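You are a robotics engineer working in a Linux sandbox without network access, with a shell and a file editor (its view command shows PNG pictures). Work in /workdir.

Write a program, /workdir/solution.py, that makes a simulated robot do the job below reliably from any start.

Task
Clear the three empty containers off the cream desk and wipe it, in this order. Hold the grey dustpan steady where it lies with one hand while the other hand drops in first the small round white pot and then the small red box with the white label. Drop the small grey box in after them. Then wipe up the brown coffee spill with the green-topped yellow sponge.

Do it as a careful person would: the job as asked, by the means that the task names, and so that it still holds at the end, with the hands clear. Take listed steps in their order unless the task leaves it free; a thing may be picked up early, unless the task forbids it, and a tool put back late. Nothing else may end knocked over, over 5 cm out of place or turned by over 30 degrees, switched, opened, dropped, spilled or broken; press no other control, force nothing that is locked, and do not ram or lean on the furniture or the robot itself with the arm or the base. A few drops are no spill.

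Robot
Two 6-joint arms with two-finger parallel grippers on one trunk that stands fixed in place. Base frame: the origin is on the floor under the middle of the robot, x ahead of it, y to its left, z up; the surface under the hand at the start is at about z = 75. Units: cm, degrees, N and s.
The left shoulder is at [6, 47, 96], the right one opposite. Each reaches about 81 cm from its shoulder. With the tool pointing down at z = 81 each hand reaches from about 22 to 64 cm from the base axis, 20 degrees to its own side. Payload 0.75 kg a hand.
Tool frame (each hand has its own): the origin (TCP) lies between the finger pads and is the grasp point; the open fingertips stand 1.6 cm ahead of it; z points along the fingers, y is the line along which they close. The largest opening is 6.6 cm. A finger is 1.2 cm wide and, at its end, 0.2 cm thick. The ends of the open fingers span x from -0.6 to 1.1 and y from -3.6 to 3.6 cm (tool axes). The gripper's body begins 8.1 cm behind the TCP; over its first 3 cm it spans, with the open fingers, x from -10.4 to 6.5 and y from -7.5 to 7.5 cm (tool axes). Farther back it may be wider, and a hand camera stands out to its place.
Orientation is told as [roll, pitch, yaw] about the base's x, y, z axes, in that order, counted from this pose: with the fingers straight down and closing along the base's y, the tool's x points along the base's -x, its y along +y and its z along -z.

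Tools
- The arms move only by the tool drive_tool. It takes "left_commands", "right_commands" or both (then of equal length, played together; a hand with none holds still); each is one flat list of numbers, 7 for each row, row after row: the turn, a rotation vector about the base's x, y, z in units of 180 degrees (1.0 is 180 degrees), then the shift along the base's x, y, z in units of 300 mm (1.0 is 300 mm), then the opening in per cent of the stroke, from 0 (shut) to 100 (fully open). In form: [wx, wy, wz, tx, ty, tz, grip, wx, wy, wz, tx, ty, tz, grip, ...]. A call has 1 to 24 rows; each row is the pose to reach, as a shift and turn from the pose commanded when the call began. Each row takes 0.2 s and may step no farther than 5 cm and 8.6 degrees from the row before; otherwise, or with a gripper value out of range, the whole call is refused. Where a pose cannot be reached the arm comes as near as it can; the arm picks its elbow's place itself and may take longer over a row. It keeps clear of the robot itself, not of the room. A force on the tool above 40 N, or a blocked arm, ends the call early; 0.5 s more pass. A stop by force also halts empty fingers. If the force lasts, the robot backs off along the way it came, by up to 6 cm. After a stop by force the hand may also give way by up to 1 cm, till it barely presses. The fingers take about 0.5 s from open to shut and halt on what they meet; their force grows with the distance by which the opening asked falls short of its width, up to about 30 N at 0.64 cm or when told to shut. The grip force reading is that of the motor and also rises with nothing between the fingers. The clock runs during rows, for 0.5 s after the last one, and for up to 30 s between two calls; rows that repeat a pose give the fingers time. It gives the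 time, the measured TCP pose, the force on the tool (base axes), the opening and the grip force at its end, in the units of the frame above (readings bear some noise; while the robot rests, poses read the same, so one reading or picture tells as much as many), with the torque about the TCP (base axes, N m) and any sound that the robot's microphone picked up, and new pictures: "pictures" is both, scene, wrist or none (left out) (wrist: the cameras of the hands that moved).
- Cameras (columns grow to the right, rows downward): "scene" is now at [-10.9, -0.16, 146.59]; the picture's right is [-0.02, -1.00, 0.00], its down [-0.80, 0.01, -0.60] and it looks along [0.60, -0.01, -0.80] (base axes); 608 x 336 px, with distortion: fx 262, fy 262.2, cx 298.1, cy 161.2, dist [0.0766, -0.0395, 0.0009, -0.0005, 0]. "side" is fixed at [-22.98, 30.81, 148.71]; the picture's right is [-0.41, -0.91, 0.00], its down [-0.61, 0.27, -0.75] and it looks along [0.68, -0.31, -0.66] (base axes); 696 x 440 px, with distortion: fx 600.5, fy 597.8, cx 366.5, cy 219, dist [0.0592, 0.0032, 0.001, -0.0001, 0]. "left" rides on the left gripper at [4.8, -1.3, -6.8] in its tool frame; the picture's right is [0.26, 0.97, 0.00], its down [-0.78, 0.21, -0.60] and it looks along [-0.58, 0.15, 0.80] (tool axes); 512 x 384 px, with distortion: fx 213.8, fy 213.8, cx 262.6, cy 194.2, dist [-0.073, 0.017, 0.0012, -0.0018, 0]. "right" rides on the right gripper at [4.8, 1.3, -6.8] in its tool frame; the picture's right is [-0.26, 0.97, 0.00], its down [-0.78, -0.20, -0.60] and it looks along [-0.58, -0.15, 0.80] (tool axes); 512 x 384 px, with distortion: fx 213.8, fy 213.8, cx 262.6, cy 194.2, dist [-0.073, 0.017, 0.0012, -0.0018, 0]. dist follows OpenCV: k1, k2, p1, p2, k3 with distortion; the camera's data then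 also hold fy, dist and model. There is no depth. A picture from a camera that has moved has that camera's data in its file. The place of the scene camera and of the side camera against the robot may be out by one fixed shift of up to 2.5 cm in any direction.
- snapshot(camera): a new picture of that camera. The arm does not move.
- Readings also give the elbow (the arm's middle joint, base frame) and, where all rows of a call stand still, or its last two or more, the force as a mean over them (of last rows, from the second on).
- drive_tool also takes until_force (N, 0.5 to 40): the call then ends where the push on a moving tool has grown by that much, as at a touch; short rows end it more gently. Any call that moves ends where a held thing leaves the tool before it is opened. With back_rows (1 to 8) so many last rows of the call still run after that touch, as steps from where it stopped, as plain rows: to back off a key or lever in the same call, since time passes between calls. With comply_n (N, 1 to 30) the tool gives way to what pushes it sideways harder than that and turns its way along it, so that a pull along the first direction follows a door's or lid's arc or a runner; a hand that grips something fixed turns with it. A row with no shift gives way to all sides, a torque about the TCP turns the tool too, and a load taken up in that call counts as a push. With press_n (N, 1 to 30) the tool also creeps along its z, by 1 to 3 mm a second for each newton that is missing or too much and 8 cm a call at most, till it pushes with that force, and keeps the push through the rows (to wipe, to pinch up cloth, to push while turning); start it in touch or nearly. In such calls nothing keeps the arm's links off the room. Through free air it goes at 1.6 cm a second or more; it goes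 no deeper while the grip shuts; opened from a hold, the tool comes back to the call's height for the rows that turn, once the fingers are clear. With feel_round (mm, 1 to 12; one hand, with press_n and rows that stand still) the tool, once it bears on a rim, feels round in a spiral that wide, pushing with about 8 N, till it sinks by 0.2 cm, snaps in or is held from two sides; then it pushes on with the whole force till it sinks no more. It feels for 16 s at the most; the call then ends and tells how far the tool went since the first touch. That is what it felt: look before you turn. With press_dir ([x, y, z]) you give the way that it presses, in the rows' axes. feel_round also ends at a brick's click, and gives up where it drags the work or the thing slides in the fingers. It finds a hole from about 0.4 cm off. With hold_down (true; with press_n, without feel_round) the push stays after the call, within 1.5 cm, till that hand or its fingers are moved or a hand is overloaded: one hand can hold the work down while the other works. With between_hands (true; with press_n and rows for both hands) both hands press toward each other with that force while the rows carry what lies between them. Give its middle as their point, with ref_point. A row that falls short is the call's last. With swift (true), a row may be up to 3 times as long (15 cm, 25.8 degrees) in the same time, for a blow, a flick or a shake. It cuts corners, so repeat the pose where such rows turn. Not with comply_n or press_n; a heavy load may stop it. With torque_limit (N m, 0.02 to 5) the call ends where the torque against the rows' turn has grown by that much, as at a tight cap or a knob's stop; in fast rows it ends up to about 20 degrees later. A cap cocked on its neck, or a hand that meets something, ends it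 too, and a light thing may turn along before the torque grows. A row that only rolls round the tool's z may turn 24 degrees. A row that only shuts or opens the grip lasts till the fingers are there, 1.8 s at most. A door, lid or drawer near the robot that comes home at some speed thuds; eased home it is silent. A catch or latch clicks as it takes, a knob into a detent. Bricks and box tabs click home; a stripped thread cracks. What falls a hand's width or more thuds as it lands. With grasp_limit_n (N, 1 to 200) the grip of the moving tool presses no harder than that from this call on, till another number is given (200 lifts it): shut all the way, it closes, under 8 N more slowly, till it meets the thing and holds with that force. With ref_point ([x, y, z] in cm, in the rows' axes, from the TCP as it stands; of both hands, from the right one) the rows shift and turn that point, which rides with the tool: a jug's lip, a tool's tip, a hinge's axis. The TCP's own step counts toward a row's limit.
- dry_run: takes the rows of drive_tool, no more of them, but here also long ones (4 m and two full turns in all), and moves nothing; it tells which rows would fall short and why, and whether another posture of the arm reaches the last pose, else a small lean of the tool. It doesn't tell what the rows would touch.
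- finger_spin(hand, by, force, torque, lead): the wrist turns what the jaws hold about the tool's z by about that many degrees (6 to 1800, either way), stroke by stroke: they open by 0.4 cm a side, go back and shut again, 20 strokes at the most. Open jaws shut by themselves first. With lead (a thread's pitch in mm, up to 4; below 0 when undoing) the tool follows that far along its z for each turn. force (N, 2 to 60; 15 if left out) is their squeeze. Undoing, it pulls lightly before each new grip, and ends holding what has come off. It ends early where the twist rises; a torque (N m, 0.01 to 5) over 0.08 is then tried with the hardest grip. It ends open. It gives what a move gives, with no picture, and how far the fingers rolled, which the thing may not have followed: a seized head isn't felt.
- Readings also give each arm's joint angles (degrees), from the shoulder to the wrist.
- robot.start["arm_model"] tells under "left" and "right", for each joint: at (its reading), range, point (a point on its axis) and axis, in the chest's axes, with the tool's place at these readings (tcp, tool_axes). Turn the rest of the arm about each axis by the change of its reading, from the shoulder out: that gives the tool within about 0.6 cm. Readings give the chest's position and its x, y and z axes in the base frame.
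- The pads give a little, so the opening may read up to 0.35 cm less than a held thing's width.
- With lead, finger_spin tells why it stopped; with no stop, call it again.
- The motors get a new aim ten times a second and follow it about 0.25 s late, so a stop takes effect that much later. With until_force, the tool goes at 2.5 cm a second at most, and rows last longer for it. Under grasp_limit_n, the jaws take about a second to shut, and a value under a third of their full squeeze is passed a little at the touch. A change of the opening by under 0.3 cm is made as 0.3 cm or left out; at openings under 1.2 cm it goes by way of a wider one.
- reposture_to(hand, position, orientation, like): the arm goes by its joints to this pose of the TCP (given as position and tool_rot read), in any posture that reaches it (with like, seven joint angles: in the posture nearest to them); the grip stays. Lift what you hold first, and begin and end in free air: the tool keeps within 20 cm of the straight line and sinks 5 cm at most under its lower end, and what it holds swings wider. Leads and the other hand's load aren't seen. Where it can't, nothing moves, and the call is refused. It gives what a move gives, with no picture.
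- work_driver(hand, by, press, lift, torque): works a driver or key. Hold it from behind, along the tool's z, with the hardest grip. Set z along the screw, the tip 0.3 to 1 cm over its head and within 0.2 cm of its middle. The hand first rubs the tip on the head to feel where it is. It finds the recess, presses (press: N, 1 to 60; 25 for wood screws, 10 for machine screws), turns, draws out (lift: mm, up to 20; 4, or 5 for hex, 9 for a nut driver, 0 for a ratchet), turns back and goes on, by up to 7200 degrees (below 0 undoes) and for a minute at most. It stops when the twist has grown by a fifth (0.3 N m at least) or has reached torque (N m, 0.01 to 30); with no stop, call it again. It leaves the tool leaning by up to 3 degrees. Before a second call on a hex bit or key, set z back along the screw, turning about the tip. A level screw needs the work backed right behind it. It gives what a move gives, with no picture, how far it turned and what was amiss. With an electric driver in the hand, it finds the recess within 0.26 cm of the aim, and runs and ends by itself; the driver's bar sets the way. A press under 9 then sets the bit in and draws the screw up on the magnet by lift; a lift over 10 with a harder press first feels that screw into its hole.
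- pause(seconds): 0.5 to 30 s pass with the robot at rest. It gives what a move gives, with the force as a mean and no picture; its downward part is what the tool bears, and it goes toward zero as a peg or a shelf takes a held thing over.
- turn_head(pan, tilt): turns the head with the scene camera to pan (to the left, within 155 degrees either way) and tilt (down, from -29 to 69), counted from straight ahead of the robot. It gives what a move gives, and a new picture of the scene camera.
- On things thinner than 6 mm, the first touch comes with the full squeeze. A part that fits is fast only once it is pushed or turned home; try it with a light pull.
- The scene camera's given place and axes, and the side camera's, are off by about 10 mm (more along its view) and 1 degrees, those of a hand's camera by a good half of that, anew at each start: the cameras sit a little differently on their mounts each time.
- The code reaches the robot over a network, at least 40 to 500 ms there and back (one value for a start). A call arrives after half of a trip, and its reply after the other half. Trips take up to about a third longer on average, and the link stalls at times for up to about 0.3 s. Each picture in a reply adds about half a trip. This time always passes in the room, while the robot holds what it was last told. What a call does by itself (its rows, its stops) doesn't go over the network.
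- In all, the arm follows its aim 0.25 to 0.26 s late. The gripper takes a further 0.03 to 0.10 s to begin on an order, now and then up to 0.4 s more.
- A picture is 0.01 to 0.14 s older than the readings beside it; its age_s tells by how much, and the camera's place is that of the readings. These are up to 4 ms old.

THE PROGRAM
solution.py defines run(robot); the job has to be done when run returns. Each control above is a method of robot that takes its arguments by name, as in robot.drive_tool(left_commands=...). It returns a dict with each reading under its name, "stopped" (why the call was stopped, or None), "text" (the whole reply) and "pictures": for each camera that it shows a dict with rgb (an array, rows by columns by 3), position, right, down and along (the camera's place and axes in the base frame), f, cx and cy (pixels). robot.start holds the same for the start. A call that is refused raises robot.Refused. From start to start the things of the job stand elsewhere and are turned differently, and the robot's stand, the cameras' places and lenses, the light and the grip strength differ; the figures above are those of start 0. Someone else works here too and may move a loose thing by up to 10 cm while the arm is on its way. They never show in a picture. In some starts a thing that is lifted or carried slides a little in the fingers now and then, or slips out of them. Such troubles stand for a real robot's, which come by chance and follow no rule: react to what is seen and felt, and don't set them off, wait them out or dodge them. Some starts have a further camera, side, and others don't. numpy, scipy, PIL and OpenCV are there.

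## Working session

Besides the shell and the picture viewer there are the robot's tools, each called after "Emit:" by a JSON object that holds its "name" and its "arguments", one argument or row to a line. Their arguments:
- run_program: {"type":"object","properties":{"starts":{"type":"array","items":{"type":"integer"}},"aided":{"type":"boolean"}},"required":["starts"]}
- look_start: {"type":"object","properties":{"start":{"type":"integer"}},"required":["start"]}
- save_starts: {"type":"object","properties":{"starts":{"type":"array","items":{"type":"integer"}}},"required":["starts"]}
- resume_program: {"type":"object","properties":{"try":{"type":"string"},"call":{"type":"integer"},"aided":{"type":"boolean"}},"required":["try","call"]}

Start 0 reads:
t: 0.0
left_position: [35.09, 33.54, 108.21]
left_tool_rot: [0.3, 0.4, -0.1]
left_force: [0.4, 0.1, 0.0]
left_torque: [-0.01, 0.0, -0.01]
left_opening: 6.61
left_grip_force: 0.1
left_joint angles: [24.8, -6.9, 0.0, 93.7, -0.1, 93.7, 24.8]
left_elbow: [8.08, 45.99, 126.5]
right_position: [35.34, -2.4, 99.78]
right_tool_rot: [-0.6, 0.4, 0.0]
right_force: [-1.3, -1.0, 0.2]
right_torque: [-0.02, -0.01, 0.04]
right_opening: 6.61
right_grip_force: 0.0
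right_joint angles: [56.7, 40.7, 0.0, 39.9, 0.0, 100.2, 56.6]
right_elbow: [19.2, -26.9, 114.89]
chest position: [-0.0, -0.02, 96.01]
chest axes: [[1.0, -0.0002, 0.0], [0.0002, 1.0, 0.0], [0.0, 0.0, 1.0]]
head pan, tilt: [-0.9, 53.2]
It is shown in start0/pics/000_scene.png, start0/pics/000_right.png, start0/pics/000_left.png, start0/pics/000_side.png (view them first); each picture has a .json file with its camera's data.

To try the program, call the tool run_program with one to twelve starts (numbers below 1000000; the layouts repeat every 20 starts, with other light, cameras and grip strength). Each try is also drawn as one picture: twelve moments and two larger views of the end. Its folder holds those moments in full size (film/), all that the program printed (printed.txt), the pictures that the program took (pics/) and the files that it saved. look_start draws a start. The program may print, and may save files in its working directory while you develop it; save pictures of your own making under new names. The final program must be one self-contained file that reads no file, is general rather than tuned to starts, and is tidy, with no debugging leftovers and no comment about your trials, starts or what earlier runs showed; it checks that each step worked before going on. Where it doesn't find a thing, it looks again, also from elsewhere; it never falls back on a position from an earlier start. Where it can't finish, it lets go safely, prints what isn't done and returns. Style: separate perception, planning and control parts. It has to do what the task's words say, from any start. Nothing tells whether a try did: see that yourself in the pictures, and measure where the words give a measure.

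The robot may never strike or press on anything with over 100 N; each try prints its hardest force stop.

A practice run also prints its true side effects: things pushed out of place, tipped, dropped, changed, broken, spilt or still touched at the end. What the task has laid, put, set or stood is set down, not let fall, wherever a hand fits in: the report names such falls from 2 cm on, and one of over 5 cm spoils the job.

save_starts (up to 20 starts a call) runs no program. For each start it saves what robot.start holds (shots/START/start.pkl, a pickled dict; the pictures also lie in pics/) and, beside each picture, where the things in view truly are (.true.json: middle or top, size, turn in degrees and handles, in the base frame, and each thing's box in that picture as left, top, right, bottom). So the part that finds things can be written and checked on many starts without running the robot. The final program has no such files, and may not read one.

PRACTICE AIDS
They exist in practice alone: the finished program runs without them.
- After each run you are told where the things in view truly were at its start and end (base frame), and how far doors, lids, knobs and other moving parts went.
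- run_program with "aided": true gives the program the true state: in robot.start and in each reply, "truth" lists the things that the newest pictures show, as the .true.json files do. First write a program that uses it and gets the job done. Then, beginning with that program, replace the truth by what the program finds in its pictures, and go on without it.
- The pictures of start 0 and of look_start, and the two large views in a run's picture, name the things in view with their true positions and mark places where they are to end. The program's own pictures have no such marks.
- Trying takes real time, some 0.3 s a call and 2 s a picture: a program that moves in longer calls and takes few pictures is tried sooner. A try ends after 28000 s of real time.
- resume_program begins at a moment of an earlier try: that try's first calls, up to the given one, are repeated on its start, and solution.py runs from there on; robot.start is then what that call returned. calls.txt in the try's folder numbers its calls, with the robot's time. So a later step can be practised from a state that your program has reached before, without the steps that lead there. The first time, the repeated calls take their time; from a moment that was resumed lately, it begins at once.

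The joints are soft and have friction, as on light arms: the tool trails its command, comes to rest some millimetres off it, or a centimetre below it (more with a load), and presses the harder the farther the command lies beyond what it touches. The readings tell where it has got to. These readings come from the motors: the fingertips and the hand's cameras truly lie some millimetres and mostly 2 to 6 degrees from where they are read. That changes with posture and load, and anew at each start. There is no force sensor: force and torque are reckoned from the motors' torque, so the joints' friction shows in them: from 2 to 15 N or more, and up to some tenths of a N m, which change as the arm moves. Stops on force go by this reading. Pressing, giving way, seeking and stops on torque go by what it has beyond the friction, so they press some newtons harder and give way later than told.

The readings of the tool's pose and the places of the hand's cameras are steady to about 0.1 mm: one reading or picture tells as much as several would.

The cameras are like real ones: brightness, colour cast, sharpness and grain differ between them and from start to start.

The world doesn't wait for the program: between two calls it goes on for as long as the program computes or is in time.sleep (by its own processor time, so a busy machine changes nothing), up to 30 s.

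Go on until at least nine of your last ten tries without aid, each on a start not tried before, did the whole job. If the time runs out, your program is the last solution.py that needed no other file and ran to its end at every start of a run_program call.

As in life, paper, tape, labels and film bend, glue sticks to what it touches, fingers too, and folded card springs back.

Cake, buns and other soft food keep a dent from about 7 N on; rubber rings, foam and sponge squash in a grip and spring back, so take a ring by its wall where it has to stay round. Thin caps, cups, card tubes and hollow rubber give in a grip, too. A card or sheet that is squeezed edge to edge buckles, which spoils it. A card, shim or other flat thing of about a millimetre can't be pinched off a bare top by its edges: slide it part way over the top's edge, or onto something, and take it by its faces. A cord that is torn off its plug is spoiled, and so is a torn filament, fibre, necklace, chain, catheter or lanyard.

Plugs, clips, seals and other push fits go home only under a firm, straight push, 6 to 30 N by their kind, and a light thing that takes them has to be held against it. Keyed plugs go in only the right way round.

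```bash
cd /workdir; ls -laR . | head -50; cat start0/pics/*.json; nproc; free -g; python3 -c "import cv2, scipy, numpy; print(cv2.__version__, scipy.__version__, numpy.__version__)"; pip list 2>/dev/null
```

```text
.:
total 16
drwxr-xr-x  4 agent agent 4096 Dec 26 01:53 .
drwxr-xr-x 22 root  root  4096 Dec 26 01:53 ..
drwxr-xr-x  2 agent agent 4096 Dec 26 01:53 pics
drwxr-xr-x  3 agent agent 4096 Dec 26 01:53 start0

./pics:
total 8
drwxr-xr-x 2 agent agent 4096 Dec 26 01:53 .
drwxr-xr-x 4 agent agent 4096 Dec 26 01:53 ..

./start0:
total 12
drwxr-xr-x 3 agent agent 4096 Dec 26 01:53 .
drwxr-xr-x 4 agent agent 4096 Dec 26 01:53 ..
drwxr-xr-x 2 agent agent 4096 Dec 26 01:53 pics

./start0/pics:
total 1220
drwxr-xr-x 2 agent agent   4096 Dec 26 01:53 .
drwxr-xr-x 3 agent agent   4096 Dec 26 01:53 ..
-rw-r--r-- 1 agent agent    270 Jan  1  1970 000_left.json
-rw-r--r-- 1 agent agent 272728 Jan  1  1970 000_left.png
-rw-r--r-- 1 agent agent    273 Jan  1  1970 000_right.json
-rw-r--r-- 1 agent agent 256682 Jan  1  1970 000_right.png
-rw-r--r-- 1 agent agent    276 Jan  1  1970 000_scene.json
-rw-r--r-- 1 agent agent 278234 Jan  1  1970 000_scene.png
-rw-r--r-- 1 agent agent    274 Jan  1  1970 000_side.json
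-rw-r--r-- 1 agent agent 409630 Jan  1  1970 000_side.png
{"position": [30.4, 32.25, 114.99], "right": [-0.255, 0.9669, 0.0068], "down": [0.7795, 0.2014, 0.5932], "along": [0.5722, 0.1565, -0.805], "f": 213.8, "cx": 262.6, "cy": 194.2, "fy": 213.8, "dist": [-0.073, 0.017, 0.0012, -0.0018, 0], "model": "radial", "age_s": 0.041}{"position": [30.7, -1.05, 106.62], "right": [0.2555, 0.9668, -0.0119], "down": [0.7796, -0.1987, 0.5939], "along": [0.5718, -0.161, -0.8045], "f": 213.8, "cx": 262.6, "cy": 194.2, "fy": 213.8, "dist": [-0.073, 0.017, 0.0012, -0.0018, 0], "model": "radial", "age_s": 0.034}{"position": [-10.9, -0.16, 146.59], "right": [-0.0164, -0.9999, 0.0], "down": [-0.8002, 0.0131, -0.5996], "along": [0.5995, -0.0098, -0.8003], "f": 262.0, "cx": 298.1, "cy": 161.2, "fy": 262.2, "dist": [0.0766, -0.0395, 0.0009, -0.0005, 0], "model": "radial", "age_s": 0.038}{"position": [-22.98, 30.81, 148.71], "right": [-0.4086, -0.9127, 0.0], "down": [-0.6052, 0.271, -0.7485], "along": [0.6832, -0.3058, -0.6631], "f": 600.5, "cx": 366.5, "cy": 219.0, "fy": 597.8, "dist": [0.0592, 0.0032, 0.001, -0.0001, 0], "model": "radial", "age_s": 0.086}2
               total        used        free      shared  buff/cache   available
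Mem:               3           0           3           0           0           3
Swap:              0           0           0
4.12.0 1.16.1 2.3.5
```

View /workdir/start0/pics/000_scene.png

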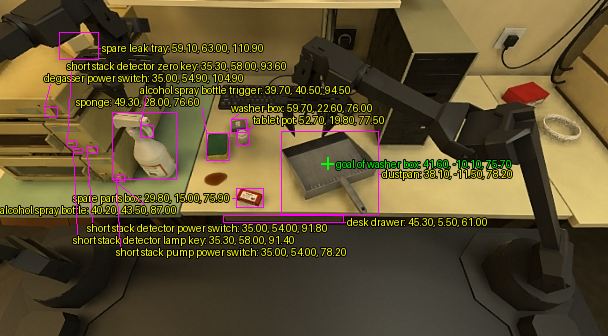

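View /workdir/start0/pics/000_side.png

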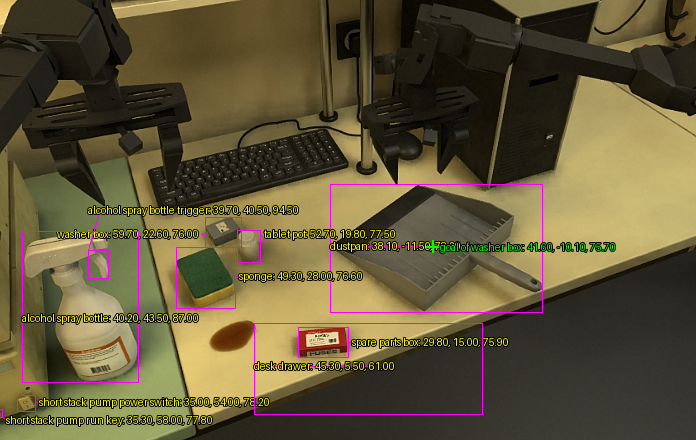

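View /workdir/start0/pics/000_left.png

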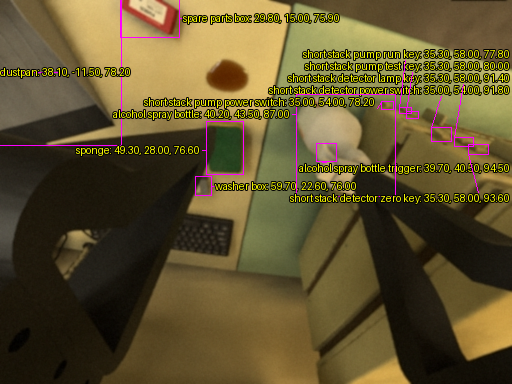

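View /workdir/start0/pics/000_right.png

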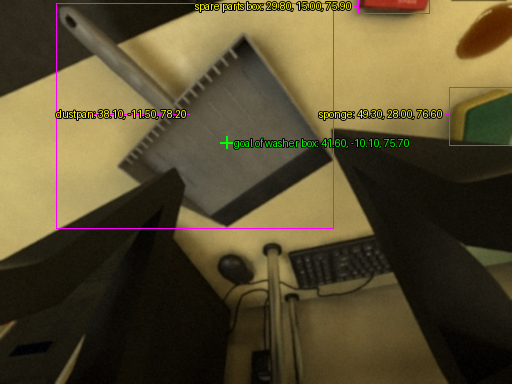

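Emit:
{"name": "save_starts", "arguments": {
  "starts": [0,1,2,3,4,5,6,7,8,9,10,11,12,13,14,15,16,17,18,19]
}}

```text
shots/0: start.pkl, pics/000_scene.true.json, pics/000_right.true.json, pics/000_left.true.json, pics/000_side.true.json
shots/1: start.pkl, pics/000_scene.true.json, pics/000_right.true.json, pics/000_left.true.json, pics/000_side.true.json
start 2: the simulator could not run this start; take another
shots/3: start.pkl, pics/000_scene.true.json, pics/000_right.true.json, pics/000_left.true.json, pics/000_side.true.json
shots/4: start.pkl, pics/000_scene.true.json, pics/000_right.true.json, pics/000_left.true.json, pics/000_side.true.json
shots/5: start.pkl, pics/000_scene.true.json, pics/000_right.true.json, pics/000_left.true.json, pics/000_side.true.json
shots/6: start.pkl, pics/000_scene.true.json, pics/000_right.true.json, pics/000_left.true.json, pics/000_side.true.json
shots/7: start.pkl, pics/000_scene.true.json, pics/000_right.true.json, pics/000_left.true.json, pics/000_side.true.json
shots/8: start.pkl, pics/000_scene.true.json, pics/000_right.true.json, pics/000_left.true.json, pics/000_side.true.json
shots/9: start.pkl, pics/000_scene.true.json, pics/000_right.true.json, pics/000_left.true.json, pics/000_side.true.json
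shots/10: start.pkl, pics/000_scene.true.json, pics/000_right.true.json, pics/000_left.true.json, pics/000_side.true.json
shots/11: start.pkl, pics/000_scene.true.json, pics/000_right.true.json, pics/000_left.true.json, pics/000_side.true.json
shots/12: start.pkl, pics/000_scene.true.json, pics/000_right.true.json, pics/000_left.true.json, pics/000_side.true.json
shots/13: start.pkl, pics/000_scene.true.json, pics/000_right.true.json, pics/000_left.true.json, pics/000_side.true.json
shots/14: start.pkl, pics/000_scene.true.json, pics/000_right.true.json, pics/000_left.true.json, pics/000_side.true.json
shots/15: start.pkl, pics/000_scene.true.json, pics/000_right.true.json, pics/000_left.true.json, pics/000_side.true.json
shots/16: start.pkl, pics/000_scene.true.json, pics/000_right.true.json, pics/000_left.true.json, pics/000_side.true.json
shots/17: start.pkl, pics/000_scene.true.json, pics/000_right.true.json, pics/000_left.true.json, pics/000_side.true.json
shots/18: start.pkl, pics/000_scene.true.json, pics/000_right.true.json, pics/000_left.true.json, pics/000_side.true.json
shots/19: start.pkl, pics/000_scene.true.json, pics/000_right.true.json, pics/000_left.true.json, pics/000_side.true.json
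```

```bash
cd /workdir; ls -R shots/0 shots/1; cat shots/0/pics/000_scene.true.json; echo; python3 -c "
import pickle
d=pickle.load(open('shots/0/start.pkl','rb'))
for k,v in d.items():
    if k=='pictures':
        for c,p in v.items(): print(c,{kk:(vv if kk!='rgb' else vv.shape) for kk,vv in p.items()})
    else: print(k,repr(v))
"
```

```text
shots/0:
pics
start.pkl

shots/0/pics:
000_left.json
000_left.png
000_left.true.json
000_right.json
000_right.png
000_right.true.json
000_scene.json
000_scene.png
000_scene.true.json
000_side.json
000_side.png
000_side.true.json

shots/1:
pics
start.pkl

shots/1/pics:
000_left.json
000_left.png
000_left.true.json
000_right.json
000_right.png
000_right.true.json
000_scene.json
000_scene.png
000_scene.true.json
000_side.json
000_side.png
000_side.true.json
{"time_s": 0.0, "things": [{"name": "dustpan", "centre": [38.1, -11.5, 78.2], "size": [34.3, 24.5, 6.4], "yaw": 22.0, "tilt": 0, "foot_top_z": [75.0, 81.4], "handles": [[27.2, -16.1, 79.9]], "box": [281, 131, 378, 214]}, {"name": "tablet pot", "centre": [52.7, 19.8, 77.5], "size": [3.4, 3.4, 5.0], "yaw": 110.0, "tilt": 0, "foot_top_z": [75.0, 80.0], "box": [237, 129, 249, 145]}, {"name": "spare parts box", "centre": [29.8, 15.0, 75.9], "size": [7.0, 3.5, 1.8], "yaw": -107.0, "tilt": 0, "foot_top_z": [75.0, 76.8], "box": [236, 188, 263, 207]}, {"name": "washer box", "centre": [59.7, 22.6, 76.0], "size": [4.0, 5.0, 2.0], "yaw": -170.0, "tilt": 0, "foot_top_z": [75.0, 77.0], "box": [231, 119, 246, 132]}, {"name": "sponge", "centre": [49.3, 28.0, 76.6], "corners": [[54.1, 25.6, 75.3], [53.4, 31.5, 75.3], [44.5, 30.4, 76.7], [45.2, 24.4, 75.3]], "top_z": 78.2, "box": [206, 133, 229, 160]}, {"name": "alcohol spray bottle trigger", "centre": [39.7, 40.5, 94.5], "handles": [[39.6, 39.8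, 94.0]], "moves": "turns", "axis": [0.98, -0.17, 0.0], "pivot": [39.7, 40.9, 96.8], "now": -0.0, "shut_open": [0.0, 20.0], "box": [140, 125, 153, 137]}, {"name": "degasser power switch", "centre": [35.0, 54.9, 104.9], "handles": [[34.7, 54.9, 104.2]], "moves": "turns", "axis": [0.0, -1.0, 0.0], "pivot": [35.2, 54.9, 104.9], "now": -7.0, "shut_open": [-7.0, 7.0], "box": [44, 107, 57, 116]}, {"name": "short stack detector power switch", "centre": [35.0, 54.0, 91.8], "handles": [[34.7, 54.0, 91.1]], "moves": "turns", "axis": [0.0, -1.0, 0.0], "pivot": [35.2, 54.0, 91.8], "now": -7.0, "shut_open": [-7.0, 7.0], "box": [87, 146, 97, 153]}, {"name": "alcohol spray bottle", "centre": [40.2, 43.5, 87.0], "size": [9.9, 7.5, 24.0], "yaw": 80.0, "tilt": 0, "foot_top_z": [75.0, 99.0], "box": [112, 112, 176, 179]}, {"name": "short stack detector zero key", "centre": [35.3, 58.0, 93.6], "handles": [[35.0, 58.0, 93.6]], "moves": "slides", "axis": [1.0, 0.0, 0.0], "now": -0.0, "shut_open": [0.0, 0.3], "box": [67, 141, 76, 146]}, {"name": "short stack detector lamp key", "centre": [35.3, 58.0, 91.4], "handles": [[35.0, 58.0, 91.4]], "moves": "slides", "axis": [1.0, 0.0, 0.0], "now": -0.0, "shut_open": [0.0, 0.3], "box": [73, 148, 82, 152]}, {"name": "short stack pump power switch", "centre": [35.0, 54.0, 78.2], "handles": [[34.7, 54.0, 77.5]], "moves": "turns", "axis": [0.0, -1.0, 0.0], "pivot": [35.2, 54.0, 78.2], "now": -7.0, "shut_open": [-7.0, 7.0], "box": [116, 175, 124, 181]}, {"name": "short stack pump test key", "centre": [35.3, 58.0, 80.0], "handles": [[35.0, 58.0, 80.0]], "moves": "slides", "axis": [1.0, 0.0, 0.0], "now": -0.0, "shut_open": [0.0, 0.3]}, {"name": "spare leak tray", "centre": [59.1, 63.0, 110.9], "size": [32.0, 4.0, 6.2], "yaw": -129.0, "tilt": 1, "foot_top_z": [107.4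, 114.3], "box": [59, 32, 98, 59]}, {"name": "short stack pump run key", "centre": [35.3, 58.0, 77.8], "handles": [[35.0, 58.0, 77.8]], "moves": "slides", "axis": [1.0, 0.0, 0.0], "now": -0.0, "shut_open": [0.0, 0.3]}, {"name": "desk drawer", "centre": [45.3, 5.5, 61.0], "handles": [[30.0, 5.5, 67.6]], "moves": "slides", "axis": [-1.0, 0.0, 0.0], "now": 0.0, "shut_open": [0.0, 30.0], "box": [223, 215, 343, 222]}]}
stopped None
text 't: 0.0\nleft_position: [35.09, 33.54, 108.21]\nleft_tool_rot: [0.3, 0.4, -0.1]\nleft_force: [0.4, 0.1, 0.0]\nleft_torque: [-0.01, 0.0, -0.01]\nleft_opening: 6.61\nleft_grip_force: 0.1\nleft_joint angles: [24.8, -6.9, 0.0, 93.7, -0.1, 93.7, 24.8]\nleft_elbow: [8.08, 45.99, 126.5]\nright_position: [35.34, -2.4, 99.78]\nright_tool_rot: [-0.6, 0.4, 0.0]\nright_force: [-1.3, -1.0, 0.2]\nright_torque: [-0.02, -0.01, 0.04]\nright_opening: 6.61\nright_grip_force: 0.0\nright_joint angles: [56.7, 40.7, 0.0, 39.9, 0.0, 100.2, 56.6]\nright_elbow: [19.2, -26.9, 114.89]\nchest position: [-0.0, -0.02, 96.01]\nchest axes: [[1.0, -0.0002, 0.0], [0.0002, 1.0, 0.0], [0.0, 0.0, 1.0]]\nhead pan, tilt: [-0.9, 53.2]'
t 0.0
left_position [35.09, 33.54, 108.21]
left_tool_rot [0.3, 0.4, -0.1]
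left_force [0.4, 0.1, 0.0]
left_torque [-0.01, 0.0, -0.01]
left_opening 6.61
left_grip_force 0.1
left_joint angles [24.8, -6.9, 0.0, 93.7, -0.1, 93.7, 24.8]
left_elbow [8.08, 45.99, 126.5]
right_position [35.34, -2.4, 99.78]
right_tool_rot [-0.6, 0.4, 0.0]
right_force [-1.3, -1.0, 0.2]
right_torque [-0.02, -0.01, 0.04]
right_opening 6.61
right_grip_force 0.0
right_joint angles [56.7, 40.7, 0.0, 39.9, 0.0, 100.2, 56.6]
right_elbow [19.2, -26.9, 114.89]
chest position [-0.0, -0.02, 96.01]
chest axes [[1.0, -0.0002, 0.0], [0.0002, 1.0, 0.0], [0.0, 0.0, 1.0]]
head pan, tilt [-0.9, 53.2]
scene {'position': array([-10.9 ,  -0.16, 146.59]), 'right': array([-0.0164, -0.9999,  0.    ]), 'down': array([-0.8002,  0.0131, -0.5996]), 'along': array([ 0.5995, -0.0098, -0.8003]), 'f': 262.0, 'cx': 298.1, 'cy': 161.2, 'fy': 262.2, 'dist': array([ 0.0766, -0.0395,  0.0009, -0.0005,  0.    ]), 'model': 'radial', 'age_s': 0.038, 'rgb': (336, 608, 3)}
right {'position': array([ 30.7 ,  -1.05, 106.62]), 'right': array([ 0.2555,  0.9668, -0.0119]), 'down': array([ 0.7796, -0.1987,  0.5939]), 'along': array([ 0.5718, -0.161 , -0.8045]), 'f': 213.8, 'cx': 262.6, 'cy': 194.2, 'fy': 213.8, 'dist': array([-0.073 ,  0.017 ,  0.0012, -0.0018,  0.    ]), 'model': 'radial', 'age_s': 0.034, 'rgb': (384, 512, 3)}
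left {'position': array([ 30.4 ,  32.25, 114.99]), 'right': array([-0.255 ,  0.9669,  0.0068]), 'down': array([0.7795, 0.2014, 0.5932]), 'along': array([ 0.5722,  0.1565, -0.805 ]), 'f': 213.8, 'cx': 262.6, 'cy': 194.2, 'fy': 213.8, 'dist': array([-0.073 ,  0.017 ,  0.0012, -0.0018,  0.    ]), 'model': 'radial', 'age_s': 0.041, 'rgb': (384, 512, 3)}
side {'position': array([-22.98,  30.81, 148.71]), 'right': array([-0.4086, -0.9127,  0.    ]), 'down': array([-0.6052,  0.271 , -0.7485]), 'along': array([ 0.6832, -0.3058, -0.6631]), 'f': 600.5, 'cx': 366.5, 'cy': 219.0, 'fy': 597.8, 'dist': array([ 0.0592,  0.0032,  0.001 , -0.0001,  0.    ]), 'model': 'radial', 'age_s': 0.086, 'rgb': (440, 696, 3)}
arm_model {'left': {'at': [24.85, -6.94, 0.0, 93.74, -0.07, 93.71, 24.75], 'range': [[-175.0, 175.0], [-104.0, 70.0], [0.0, 0.0], [2.0, 178.0], [-175.0, 175.0], [-105.0, 126.0], [-175.0, 175.0]], 'point': [[6.0, 47.0, -4.8], [6.0, 47.0, 0.0], [6.0, 47.0, 0.0], [8.08, 46.04, 30.5], [26.2, 37.65, 31.62], [35.26, 33.45, 32.17], [35.18, 33.5, 21.7]], 'axis': [[0.0, 0.0, -1.0], [0.4202, 0.9074, 0.0], [0.0, 0.0, 0.0], [0.4202, 0.9074, 0.0], [-0.906, 0.4195, -0.0558], [0.4201, 0.9075, 0.0011], [0.0076, -0.0048, 1.0]], 'slides': [False, False, False, False, False, False, False], 'tcp': [35.11, 33.55, 12.2], 'tool_axes': [[-1.0, 0.0007, 0.0068], [0.0008, 1.0, 0.0048], [-0.0068, 0.0048, -1.0]]}, 'right': {'at': [56.67, 40.67, 0.0, 39.93, 0.04, 100.18, 56.59], 'range': [[-175.0, 175.0], [-104.0, 70.0], [0.0, 0.0], [2.0, 178.0], [-175.0, 175.0], [-105.0, 126.0], [-175.0, 175.0]], 'point': [[6.0, -47.0, -4.81], [6.0, -47.0, 0.0], [6.0, -47.0, 0.0], [19.22, -26.89, 18.87], [30.06, -10.4, 22.14], [35.48, -2.16, 23.77], [35.4, -2.27, 13.29]], 'axis': [[0.0, 0.0, 1.0], [-0.8356, 0.5494, 0.0], [0.0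, 0.0, 0.0], [-0.8356, 0.5494, 0.0], [0.542, 0.8244, 0.1632], [-0.8356, 0.5493, 0.0008], [-0.0082, -0.011, -0.9999]], 'slides': [False, False, False, False, False, False, False], 'tcp': [35.33, -2.38, 3.8], 'tool_axes': [[-1.0, -0.0009, 0.0074], [-0.0009, 0.9999, -0.011], [-0.0074, -0.011, -0.9999]]}}
```

```bash
cd /workdir; cat > summ.py <<'E'
import pickle,json,glob,os,sys
import numpy as np, cv2
names=['dustpan','tablet pot','spare parts box','washer box','sponge','alcohol spray bottle']
ids=sorted(int(x) for x in os.listdir('shots'))
for s in ids:
    d=pickle.load(open(f'shots/{s}/start.pkl','rb'))
    T={}
    for f in glob.glob(f'shots/{s}/pics/*.true.json'):
        for t in json.load(open(f))['things']: T[t['name']]=t
    print('==',s,list(d['pictures']),'L',d['left_position'],d['left_tool_rot'],'R',d['right_position'],d['right_tool_rot'],'head',d['head pan, tilt'], d['pictures']['scene']['position'],d['pictures']['scene']['f'], d['chest position'])
    for n in names:
        if n in T:
            t=T[n]; print('   ',n,t['centre'],t.get('size'),t.get('yaw'),t.get('foot_top_z'),t.get('handles',''),t.get('corners',''),t.get('top_z',''))
    print('    others',[ (n,T[n]['centre']) for n in T if n not in names and 'stack' not in n and 'trigger' not in n and 'switch' not in n])
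E
python3 summ.py
```

```text
== 0 ['scene', 'right', 'left', 'side'] L [35.09, 33.54, 108.21] [0.3, 0.4, -0.1] R [35.34, -2.4, 99.78] [-0.6, 0.4, 0.0] head [-0.9, 53.2] [-10.9   -0.16 146.59] 262.0 [-0.0, -0.02, 96.01]
    dustpan [38.1, -11.5, 78.2] [34.3, 24.5, 6.4] 22.0 [75.0, 81.4] [[27.2, -16.1, 79.9]]  
    tablet pot [52.7, 19.8, 77.5] [3.4, 3.4, 5.0] 110.0 [75.0, 80.0]   
    spare parts box [29.8, 15.0, 75.9] [7.0, 3.5, 1.8] -107.0 [75.0, 76.8]   
    washer box [59.7, 22.6, 76.0] [4.0, 5.0, 2.0] -170.0 [75.0, 77.0]   
    sponge [49.3, 28.0, 76.6] None None None  [[54.1, 25.6, 75.3], [53.4, 31.5, 75.3], [44.5, 30.4, 76.7], [45.2, 24.4, 75.3]] 78.2
    alcohol spray bottle [40.2, 43.5, 87.0] [9.9, 7.5, 24.0] 80.0 [75.0, 99.0]   
    others [('spare leak tray', [59.1, 63.0, 110.9]), ('desk drawer', [45.3, 5.5, 61.0])]
== 1 ['scene', 'right', 'left', 'side'] L [36.73, 19.99, 102.07] [0.5, 0.5, -0.1] R [27.59, -8.86, 105.58] [-0.6, 0.3, -0.1] head [-3.2, 53.5] [-10.96  -0.53 146.54] 257.9 [-0.02, 0.02, 96.0]
    dustpan [33.8, -19.6, 78.2] [34.3, 24.5, 6.4] 47.0 [75.0, 81.4] [[25.7, -28.3, 79.9]]  
    tablet pot [58.3, 11.1, 77.5] [3.4, 3.4, 5.0] 70.0 [75.0, 80.0]   
    spare parts box [33.2, 10.7, 75.9] [7.0, 3.5, 1.8] -99.0 [75.0, 76.8]   
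    washer box [65.7, 13.7, 76.0] [4.0, 5.0, 2.0] -36.0 [75.0, 77.0]   
    sponge [55.0, 20.4, 76.6] None None None  [[60.3, 21.4, 75.3], [52.0, 24.9, 75.3], [49.7, 19.4, 75.3], [57.9, 15.9, 76.7]] 78.2
    alcohol spray bottle [45.2, 38.5, 87.0] [9.9, 7.5, 24.0] 80.0 [75.0, 99.0]   
    others []
== 3 ['scene', 'right', 'left', 'side'] L [34.6, 23.59, 107.42] [0.5, 0.5, -0.1] R [35.29, -2.73, 99.74] [-0.7, 0.5, 0.1] head [11.6, 54.7] [-11.34   1.92 146.33] 236.4 [-0.01, 0.0, 96.01]
    dustpan [37.2, -5.8, 78.2] [34.3, 24.5, 6.4] 176.0 [75.0, 81.4] [[49.0, -6.6, 79.9]]  
    tablet pot [54.8, 12.4, 77.5] [3.4, 3.4, 5.0] -176.0 [75.0, 80.0]   
    spare parts box [28.1, 15.8, 75.9] [7.0, 3.5, 1.8] -88.0 [75.0, 76.8]   
    washer box [64.7, 20.6, 76.0] [4.0, 5.0, 2.0] -169.0 [75.0, 77.0]   
    sponge [54.0, 20.8, 76.6] None None None  [[59.2, 19.3, 75.3], [57.4, 25.0, 76.7], [48.8, 22.3, 77.9], [50.6, 16.6, 75.3]] 78.2
    alcohol spray bottle [40.2, 38.5, 87.0] [9.9, 7.5, 24.0] 80.0 [75.0, 99.0]   
    others [('desk drawer', [45.3, 0.5, 61.0])]
== 4 ['scene', 'right', 'left', 'side'] L [37.12, 19.2, 100.03] [0.7, 0.7, -0.1] R [27.2, -10.13, 106.43] [-0.6, 0.3, 0.1] head [-23.9, 50.8] [-11.42  -4.11 146.99] 263.5 [0.02, -0.01, 96.0]
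    dustpan [34.8, -13.9, 78.2] [34.3, 24.5, 6.4] -11.0 [75.0, 81.4] [[23.1, -11.7, 79.9]]  
    tablet pot [47.7, 8.1, 77.5] [3.4, 3.4, 5.0] -10.0 [75.0, 80.0]   
    spare parts box [70.0, -9.5, 118.5] [9.0, 7.0, 5.5] -90.0 [115.8, 121.3]   
    washer box [58.9, 1.9, 76.0] [4.0, 5.0, 2.0] 18.0 [75.0, 77.0]   
    sponge [43.8, 20.6, 76.6] None None None  [[49.1, 19.6, 75.3], [46.7, 25.1, 76.7], [38.5, 21.6, 77.9], [40.9, 16.1, 75.3]] 78.2
    alcohol spray bottle [35.2, 33.5, 87.0] [9.9, 7.5, 24.0] 80.0 [75.0, 99.0]   
    others [('printer paper tray', [70.3, 11.5, 117.4]), ('paper pack', [73.3, 11.5, 117.4]), ('yellow duster', [76.7, 30.8, 116.8])]
== 5 ['scene', 'right', 'left', 'side'] L [32.27, 14.51, 102.12] [0.3, 0.4, -0.1] R [28.16, -7.01, 106.04] [-0.6, 0.3, 0.1] head [-10.7, 50.8] [-10.72  -1.88 146.99] 237.0 [0.01, -0.01, 95.99]
    dustpan [37.3, -16.6, 78.2] [34.3, 24.5, 6.4] 169.0 [75.0, 81.4] [[48.9, -19.0, 79.9]]  
    tablet pot [41.1, 11.1, 77.5] [3.4, 3.4, 5.0] -72.0 [75.0, 80.0]   
    spare parts box [22.9, 8.1, 75.9] [7.0, 3.5, 1.8] 103.0 [75.0, 76.8]   
    washer box [52.4, 3.4, 76.0] [4.0, 5.0, 2.0] -106.0 [75.0, 77.0]   
    sponge [50.8, 12.9, 76.6] None None None  [[54.9, 16.4, 77.9], [49.1, 18.0, 75.3], [46.7, 9.4, 75.3], [52.5, 7.8, 76.7]] 78.2
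    alcohol spray bottle [35.2, 33.5, 87.0] [9.9, 7.5, 24.0] 80.0 [75.0, 99.0]   
    others [('printer paper tray', [70.3, 11.5, 117.4])]
== 6 ['scene', 'right', 'left', 'side'] L [40.27, 23.47, 102.35] [0.6, 1.0, 0.3] R [33.97, -9.94, 104.06] [-0.6, 0.5, 0.1] head [-15.9, 59.1] [-12.22  -2.42 145.62] 260.7 [-0.01, -0.0, 95.99]
    dustpan [39.7, -15.9, 78.2] [34.3, 24.5, 6.4] -12.0 [75.0, 81.4] [[28.2, -13.3, 79.9]]  
    tablet pot [42.5, 8.6, 77.5] [3.4, 3.4, 5.0] -20.0 [75.0, 80.0]   
    spare parts box [33.7, 5.5, 75.9] [7.0, 3.5, 1.8] 23.0 [75.0, 76.8]   
    washer box [61.7, 4.3, 76.0] [4.0, 5.0, 2.0] -164.0 [75.0, 77.0]   
    sponge [50.6, 20.5, 76.6] None None None  [[56.0, 20.6, 75.3], [48.5, 25.5, 75.3], [45.2, 20.4, 75.3], [52.7, 15.5, 77.9]] 78.2
    alcohol spray bottle [40.2, 33.5, 87.0] [9.9, 7.5, 24.0] 80.0 [75.0, 99.0]   
    others [('spare leak tray', [59.1, 53.0, 110.9])]
== 7 ['scene', 'right', 'left', 'side'] L [26.36, 12.06, 107.16] [0.5, 0.5, -0.1] R [32.44, -14.16, 99.97] [-0.5, 0.4, 0.1] head [-20.9, 50.8] [-11.21  -3.62 146.99] 238.9 [-0.0, -0.01, 96.0]
    dustpan [39.8, -16.0, 78.2] [34.3, 24.5, 6.4] -8.0 [75.0, 81.4] [[28.0, -14.3, 79.9]]  
    tablet pot [45.6, 7.5, 77.5] [3.4, 3.4, 5.0] 93.0 [75.0, 80.0]   
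    spare parts box [70.0, -9.5, 118.5] [9.0, 7.0, 5.5] -90.0 [115.8, 121.3]   
    washer box [51.9, 6.0, 76.0] [4.0, 5.0, 2.0] 171.0 [75.0, 77.0]   
    sponge [49.9, 21.1, 76.6] None None None  [[53.4, 17.0, 75.3], [52.4, 25.9, 75.3], [46.5, 25.2, 75.3], [47.4, 16.3, 76.7]] 78.2
    alcohol spray bottle [35.2, 33.5, 87.0] [9.9, 7.5, 24.0] 80.0 [75.0, 99.0]   
    others [('computer mouse', [66.0, -28.5, 76.9])]
== 8 ['scene', 'right', 'left', 'side'] L [33.89, 10.31, 104.57] [0.3, 0.5, -0.1] R [37.45, -18.63, 99.97] [-0.5, 0.5, 0.0] head [-23.1, 52.9] [-11.64  -3.85 146.63] 237.7 [-0.0, 0.01, 96.0]
    dustpan [38.4, -21.5, 78.2] [34.3, 24.5, 6.4] -86.0 [75.0, 81.4] [[37.6, -9.7, 79.9]]  
    tablet pot [45.5, 3.7, 77.5] [3.4, 3.4, 5.0] -131.0 [75.0, 80.0]   
    spare parts box [70.0, -14.5, 118.5] [9.0, 7.0, 5.5] -90.0 [115.8, 121.3]   
    washer box [59.9, -4.1, 76.0] [4.0, 5.0, 2.0] 87.0 [75.0, 77.0]   
    sponge [47.4, 14.1, 76.6] None None None  [[52.4, 12.1, 75.3], [47.4, 19.5, 76.7], [42.4, 16.1, 75.3], [47.5, 8.7, 75.3]] 78.2
    alcohol spray bottle [35.2, 28.5, 87.0] [9.9, 7.5, 24.0] 80.0 [75.0, 99.0]   
    others [('printer paper tray', [70.3, 6.5, 117.4]), ('computer mouse', [66.0, -33.5, 76.9])]
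== 9 ['scene', 'right', 'left', 'side'] L [31.42, 15.96, 106.28] [0.4, 0.5, -0.2] R [34.09, -9.67, 99.84] [-0.7, 0.2, 0.0] head [-18.7, 49.2] [-10.85  -3.33 147.28] 238.5 [0.01, -0.0, 96.0]
    dustpan [37.8, -14.3, 78.2] [34.3, 24.5, 6.4] -161.0 [75.0, 81.4] [[49.0, -10.4, 79.9]]  
    tablet pot [37.3, 9.0, 77.5] [3.4, 3.4, 5.0] 169.0 [75.0, 80.0]   
    spare parts box [70.0, -9.5, 118.5] [9.0, 7.0, 5.5] -90.0 [115.8, 121.3]   
    washer box [58.8, 9.9, 76.0] [4.0, 5.0, 2.0] 147.0 [75.0, 77.0]   
    sponge [48.8, 16.2, 76.6] None None None  [[54.1, 17.3, 76.7], [45.8, 20.7, 75.3], [43.5, 15.1, 76.7], [51.8, 11.7, 77.9]] 78.2
    alcohol spray bottle [35.2, 33.5, 87.0] [9.9, 7.5, 24.0] 80.0 [75.0, 99.0]   
    others [('printer paper tray', [70.3, 11.5, 117.4])]
== 10 ['scene', 'right', 'left', 'side'] L [37.09, 19.33, 99.99] [0.4, 0.5, -0.1] R [33.06, -12.71, 103.66] [-0.5, 0.4, 0.0] head [-0.9, 56.1] [-1.1380e+01 -1.4000e-01  1.4609e+02] 281.7 [-0.0, -0.0, 96.01]
    dustpan [37.0, -22.2, 78.2] [34.3, 24.5, 6.4] -10.0 [75.0, 81.4] [[25.3, -20.2, 79.9]]  
    tablet pot [53.0, 6.1, 77.5] [3.4, 3.4, 5.0] -151.0 [75.0, 80.0]   
    spare parts box [35.9, 2.5, 75.9] [7.0, 3.5, 1.8] 4.0 [75.0, 76.8]   
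    washer box [44.8, 5.0, 76.0] [4.0, 5.0, 2.0] 122.0 [75.0, 77.0]   
    sponge [56.3, 15.8, 76.6] None None None  [[61.4, 14.0, 75.3], [56.0, 21.2, 76.7], [51.2, 17.6, 75.3], [56.6, 10.4, 75.3]] 78.2
    alcohol spray bottle [40.2, 33.5, 87.0] [9.9, 7.5, 24.0] 80.0 [75.0, 99.0]   
    others [('spare leak tray', [59.1, 53.0, 110.9])]
== 11 ['scene', 'right', 'left', 'side'] L [33.96, 24.5, 104.24] [0.5, 0.4, -0.1] R [34.63, -7.24, 102.64] [-0.6, 0.4, 0.1] head [3.3, 60.9] [-12.19   0.5  145.36] 252.3 [-0.01, 0.01, 95.99]
    dustpan [44.2, -14.3, 78.2] [34.3, 24.5, 6.4] 169.0 [75.0, 81.4] [[55.8, -16.6, 79.9]]  
    tablet pot [45.7, 8.4, 77.5] [3.4, 3.4, 5.0] -32.0 [75.0, 80.0]   
    spare parts box [38.3, 10.7, 75.9] [7.0, 3.5, 1.8] -128.0 [75.0, 76.8]   
    washer box [62.4, 24.0, 76.0] [4.0, 5.0, 2.0] 104.0 [75.0, 77.0]   
    sponge [52.5, 25.5, 76.6] None None None  [[57.3, 28.0, 75.3], [52.0, 30.9, 77.9], [47.7, 23.0, 76.7], [53.0, 20.1, 75.3]] 78.2
    alcohol spray bottle [40.2, 38.5, 87.0] [9.9, 7.5, 24.0] 80.0 [75.0, 99.0]   
    others [('spare leak tray', [59.1, 58.0, 110.9])]
== 12 ['scene', 'right', 'left', 'side'] L [26.69, 11.32, 107.64] [0.4, 0.4, -0.2] R [33.96, -10.03, 103.37] [-0.7, 0.4, 0.1] head [-7.9, 59.5] [-12.03  -1.21 145.56] 250.9 [0.0, 0.0, 96.01]
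    dustpan [41.0, -15.6, 78.2] [34.3, 24.5, 6.4] 179.0 [75.0, 81.4] [[52.8, -15.7, 79.9]]  
    tablet pot [52.8, 0.8, 77.5] [3.4, 3.4, 5.0] 170.0 [75.0, 80.0]   
    spare parts box [43.7, 6.8, 75.9] [7.0, 3.5, 1.8] -93.0 [75.0, 76.8]   
    washer box [64.1, 12.1, 76.0] [4.0, 5.0, 2.0] 19.0 [75.0, 77.0]   
    sponge [52.8, 19.9, 76.6] None None None  [[56.6, 23.8, 75.3], [50.7, 24.8, 76.7], [49.0, 16.0, 77.9], [54.9, 14.9, 76.7]] 78.2
    alcohol spray bottle [40.2, 33.5, 87.0] [9.9, 7.5, 24.0] 80.0 [75.0, 99.0]   
    others [('desk drawer', [45.3, -4.5, 61.0])]
== 13 ['scene', 'right', 'left', 'side'] L [32.06, 15.01, 104.9] [0.4, 0.5, 0.0] R [33.14, -12.48, 99.95] [-0.5, 0.4, 0.0] head [-13.5, 53.4] [-11.2   -2.28 146.54] 275.7 [-0.0, 0.01, 95.99]
    dustpan [34.3, -16.9, 78.2] [34.3, 24.5, 6.4] -27.0 [75.0, 81.4] [[23.7, -11.6, 79.9]]  
    tablet pot [50.4, 7.4, 77.5] [3.4, 3.4, 5.0] 109.0 [75.0, 80.0]   
    spare parts box [70.0, -9.5, 118.5] [9.0, 7.0, 5.5] -90.0 [115.8, 121.3]   
    washer box [57.4, 10.1, 76.0] [4.0, 5.0, 2.0] 111.0 [75.0, 77.0]   
    sponge [45.1, 16.0, 76.6] None None None  [[48.5, 11.8, 75.3], [47.6, 20.8, 75.3], [41.7, 20.1, 75.3], [42.6, 11.2, 77.9]] 78.2
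    alcohol spray bottle [35.2, 33.5, 87.0] [9.9, 7.5, 24.0] 80.0 [75.0, 99.0]   
    others [('printer paper tray', [70.3, 11.5, 117.4])]
== 14 ['scene', 'right', 'left', 'side'] L [35.86, 21.59, 103.4] [0.5, 0.5, 0.0] R [33.39, -11.68, 102.66] [-0.4, 0.4, 0.0] head [4.5, 55.4] [-11.28   0.74 146.22] 241.1 [-0.0, -0.01, 96.01]
    dustpan [37.0, -21.0, 78.2] [34.3, 24.5, 6.4] 9.0 [75.0, 81.4] [[25.3, -22.9, 79.9]]  
    tablet pot [48.2, 5.8, 77.5] [3.4, 3.4, 5.0] -146.0 [75.0, 80.0]   
    spare parts box [36.8, 0.2, 75.9] [7.0, 3.5, 1.8] -84.0 [75.0, 76.8]   
    washer box [63.3, 17.7, 76.0] [4.0, 5.0, 2.0] 50.0 [75.0, 77.0]   
    sponge [49.6, 16.5, 76.6] None None None  [[53.8, 13.2, 75.3], [51.0, 21.7, 75.3], [45.4, 19.8, 75.3], [48.1, 11.3, 76.7]] 78.2
    alcohol spray bottle [40.2, 33.5, 87.0] [9.9, 7.5, 24.0] 80.0 [75.0, 99.0]   
    others [('spare leak tray', [59.1, 53.0, 110.9])]
== 15 ['scene', 'right', 'left', 'side'] L [36.15, 20.96, 105.05] [0.3, 0.4, -0.1] R [34.07, -9.49, 103.87] [-0.6, 0.5, 0.0] head [-17.4, 57.8] [-12.06  -2.7  145.83] 242.2 [-0.0, 0.0, 95.99]
    dustpan [43.6, -11.8, 78.2] [34.3, 24.5, 6.4] 157.0 [75.0, 81.4] [[54.5, -16.5, 79.9]]  
    tablet pot [56.4, 13.4, 77.5] [3.4, 3.4, 5.0] -120.0 [75.0, 80.0]   
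    spare parts box [33.2, 13.9, 75.9] [7.0, 3.5, 1.8] -11.0 [75.0, 76.8]   
    washer box [67.4, 19.1, 76.0] [4.0, 5.0, 2.0] 148.0 [75.0, 77.0]   
    sponge [59.0, 23.8, 76.6] None None None  [[62.8, 27.6, 75.3], [56.9, 28.7, 75.3], [55.2, 20.0, 76.7], [61.1, 18.8, 75.3]] 78.2
    alcohol spray bottle [45.2, 38.5, 87.0] [9.9, 7.5, 24.0] 80.0 [75.0, 99.0]   
    others []
== 16 ['scene', 'right', 'left', 'side'] L [32.46, 26.44, 111.12] [0.4, 0.4, 0.0] R [34.52, -7.72, 99.86] [-0.7, 0.5, 0.0] head [7.7, 46.3] [-10.     1.45 147.82] 239.1 [-0.0, 0.0, 95.98]
    dustpan [41.5, -11.6, 78.2] [34.3, 24.5, 6.4] 7.0 [75.0, 81.4] [[29.7, -13.1, 79.9]]  
    tablet pot [50.0, 12.9, 77.5] [3.4, 3.4, 5.0] -137.0 [75.0, 80.0]   
    spare parts box [32.0, 16.3, 75.9] [7.0, 3.5, 1.8] 115.0 [75.0, 76.8]   
    washer box [65.0, 14.9, 76.0] [4.0, 5.0, 2.0] 152.0 [75.0, 77.0]   
    sponge [51.7, 28.4, 76.6] None None None  [[57.0, 29.5, 75.3], [52.7, 33.7, 75.3], [46.4, 27.3, 76.7], [50.7, 23.1, 75.3]] 78.2
    alcohol spray bottle [40.2, 43.5, 87.0] [9.9, 7.5, 24.0] 80.0 [75.0, 99.0]   
    others [('desk drawer', [45.3, 5.5, 61.0]), ('printer paper tray', [75.3, 21.5, 117.4])]
== 17 ['scene', 'right', 'left', 'side'] L [31.56, 16.08, 103.66] [0.4, 0.4, -0.1] R [33.62, -11.02, 99.91] [-0.6, 0.4, 0.1] head [-17.7, 44.3] [-10.17  -3.36 148.21] 238.0 [-0.0, 0.01, 95.98]
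    dustpan [41.5, -17.0, 78.2] [34.3, 24.5, 6.4] -155.0 [75.0, 81.4] [[52.3, -11.9, 79.9]]  
    tablet pot [45.6, 7.7, 77.5] [3.4, 3.4, 5.0] -80.0 [75.0, 80.0]   
    spare parts box [31.1, 7.1, 75.9] [7.0, 3.5, 1.8] -56.0 [75.0, 76.8]   
    washer box [62.5, 7.0, 76.0] [4.0, 5.0, 2.0] -17.0 [75.0, 77.0]   
    sponge [49.1, 19.7, 76.6] None None None  [[52.4, 15.5, 76.7], [51.7, 24.4, 75.3], [45.8, 23.9, 76.7], [46.5, 15.0, 77.9]] 78.2
    alcohol spray bottle [40.2, 33.5, 87.0] [9.9, 7.5, 24.0] 80.0 [75.0, 99.0]   
    others [('desk drawer', [45.3, -4.5, 61.0])]
== 18 ['scene', 'right', 'left', 'side'] L [38.49, 29.63, 103.5] [0.2, 0.5, -0.1] R [28.86, -2.47, 105.51] [-0.7, 0.4, 0.1] head [14.1, 50.7] [-10.84   2.48 147.01] 260.7 [-0.01, -0.0, 96.01]
    dustpan [37.0, -7.3, 78.2] [34.3, 24.5, 6.4] 5.0 [75.0, 81.4] [[25.2, -8.4, 79.9]]  
    tablet pot [52.5, 15.4, 77.5] [3.4, 3.4, 5.0] -28.0 [75.0, 80.0]   
    spare parts box [37.1, 14.6, 75.9] [7.0, 3.5, 1.8] -15.0 [75.0, 76.8]   
    washer box [61.3, 17.7, 76.0] [4.0, 5.0, 2.0] -66.0 [75.0, 77.0]   
    sponge [46.7, 28.0, 76.6] None None None  [[49.9, 32.3, 76.7], [43.9, 32.6, 75.3], [43.5, 23.6, 75.3], [49.5, 23.4, 75.3]] 78.2
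    alcohol spray bottle [40.2, 43.5, 87.0] [9.9, 7.5, 24.0] 80.0 [75.0, 99.0]   
    others [('spare leak tray', [59.1, 63.0, 110.9]), ('printer paper tray', [75.3, 21.5, 117.4])]
== 19 ['scene', 'right', 'left', 'side'] L [32.75, 13.59, 106.17] [0.6, 0.4, -0.1] R [31.54, -16.0, 109.01] [-0.4, 0.6, 0.1] head [-16.9, 52.9] [-11.28  -2.86 146.63] 254.6 [-0.0, -0.02, 96.01]
    dustpan [37.4, -20.0, 78.2] [34.3, 24.5, 6.4] -8.0 [75.0, 81.4] [[25.7, -18.3, 79.9]]  
    tablet pot [42.8, 2.7, 77.5] [3.4, 3.4, 5.0] 33.0 [75.0, 80.0]   
    spare parts box [29.7, 5.5, 75.9] [7.0, 3.5, 1.8] 22.0 [75.0, 76.8]   
    washer box [58.4, -0.2, 76.0] [4.0, 5.0, 2.0] 46.0 [75.0, 77.0]   
    sponge [55.6, 18.4, 76.6] None None None  [[60.4, 15.9, 75.3], [56.2, 23.8, 76.7], [50.8, 20.9, 75.3], [55.1, 13.0, 75.3]] 78.2
    alcohol spray bottle [40.2, 33.5, 87.0] [9.9, 7.5, 24.0] 80.0 [75.0, 99.0]   
    others [('printer paper tray', [75.3, 11.5, 117.4])]
```

```bash
cd /workdir; mkdir -p view; python3 - <<'E'
import pickle,cv2,numpy as np,os
ids=sorted(int(x) for x in os.listdir('shots'))
for k in range(0,len(ids),6):
    ims=[]
    for s in ids[k:k+6]:
        d=pickle.load(open(f'shots/{s}/start.pkl','rb'))
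        im=d['pictures']['scene']['rgb'][:,:,::-1].copy()
        im=cv2.resize(im,None,fx=1.5,fy=1.5,interpolation=cv2.INTER_CUBIC)
        cv2.putText(im,str(s),(10,480),0,1,(0,255,0),2)
        ims.append(im)
    while len(ims)<6: ims.append(ims[0]*0)
    cv2.imwrite(f'view/scene{k//6}.png',np.vstack([np.hstack(ims[i:i+2]) for i in (0,2,4)]))
E
```

```text
(no output)
```

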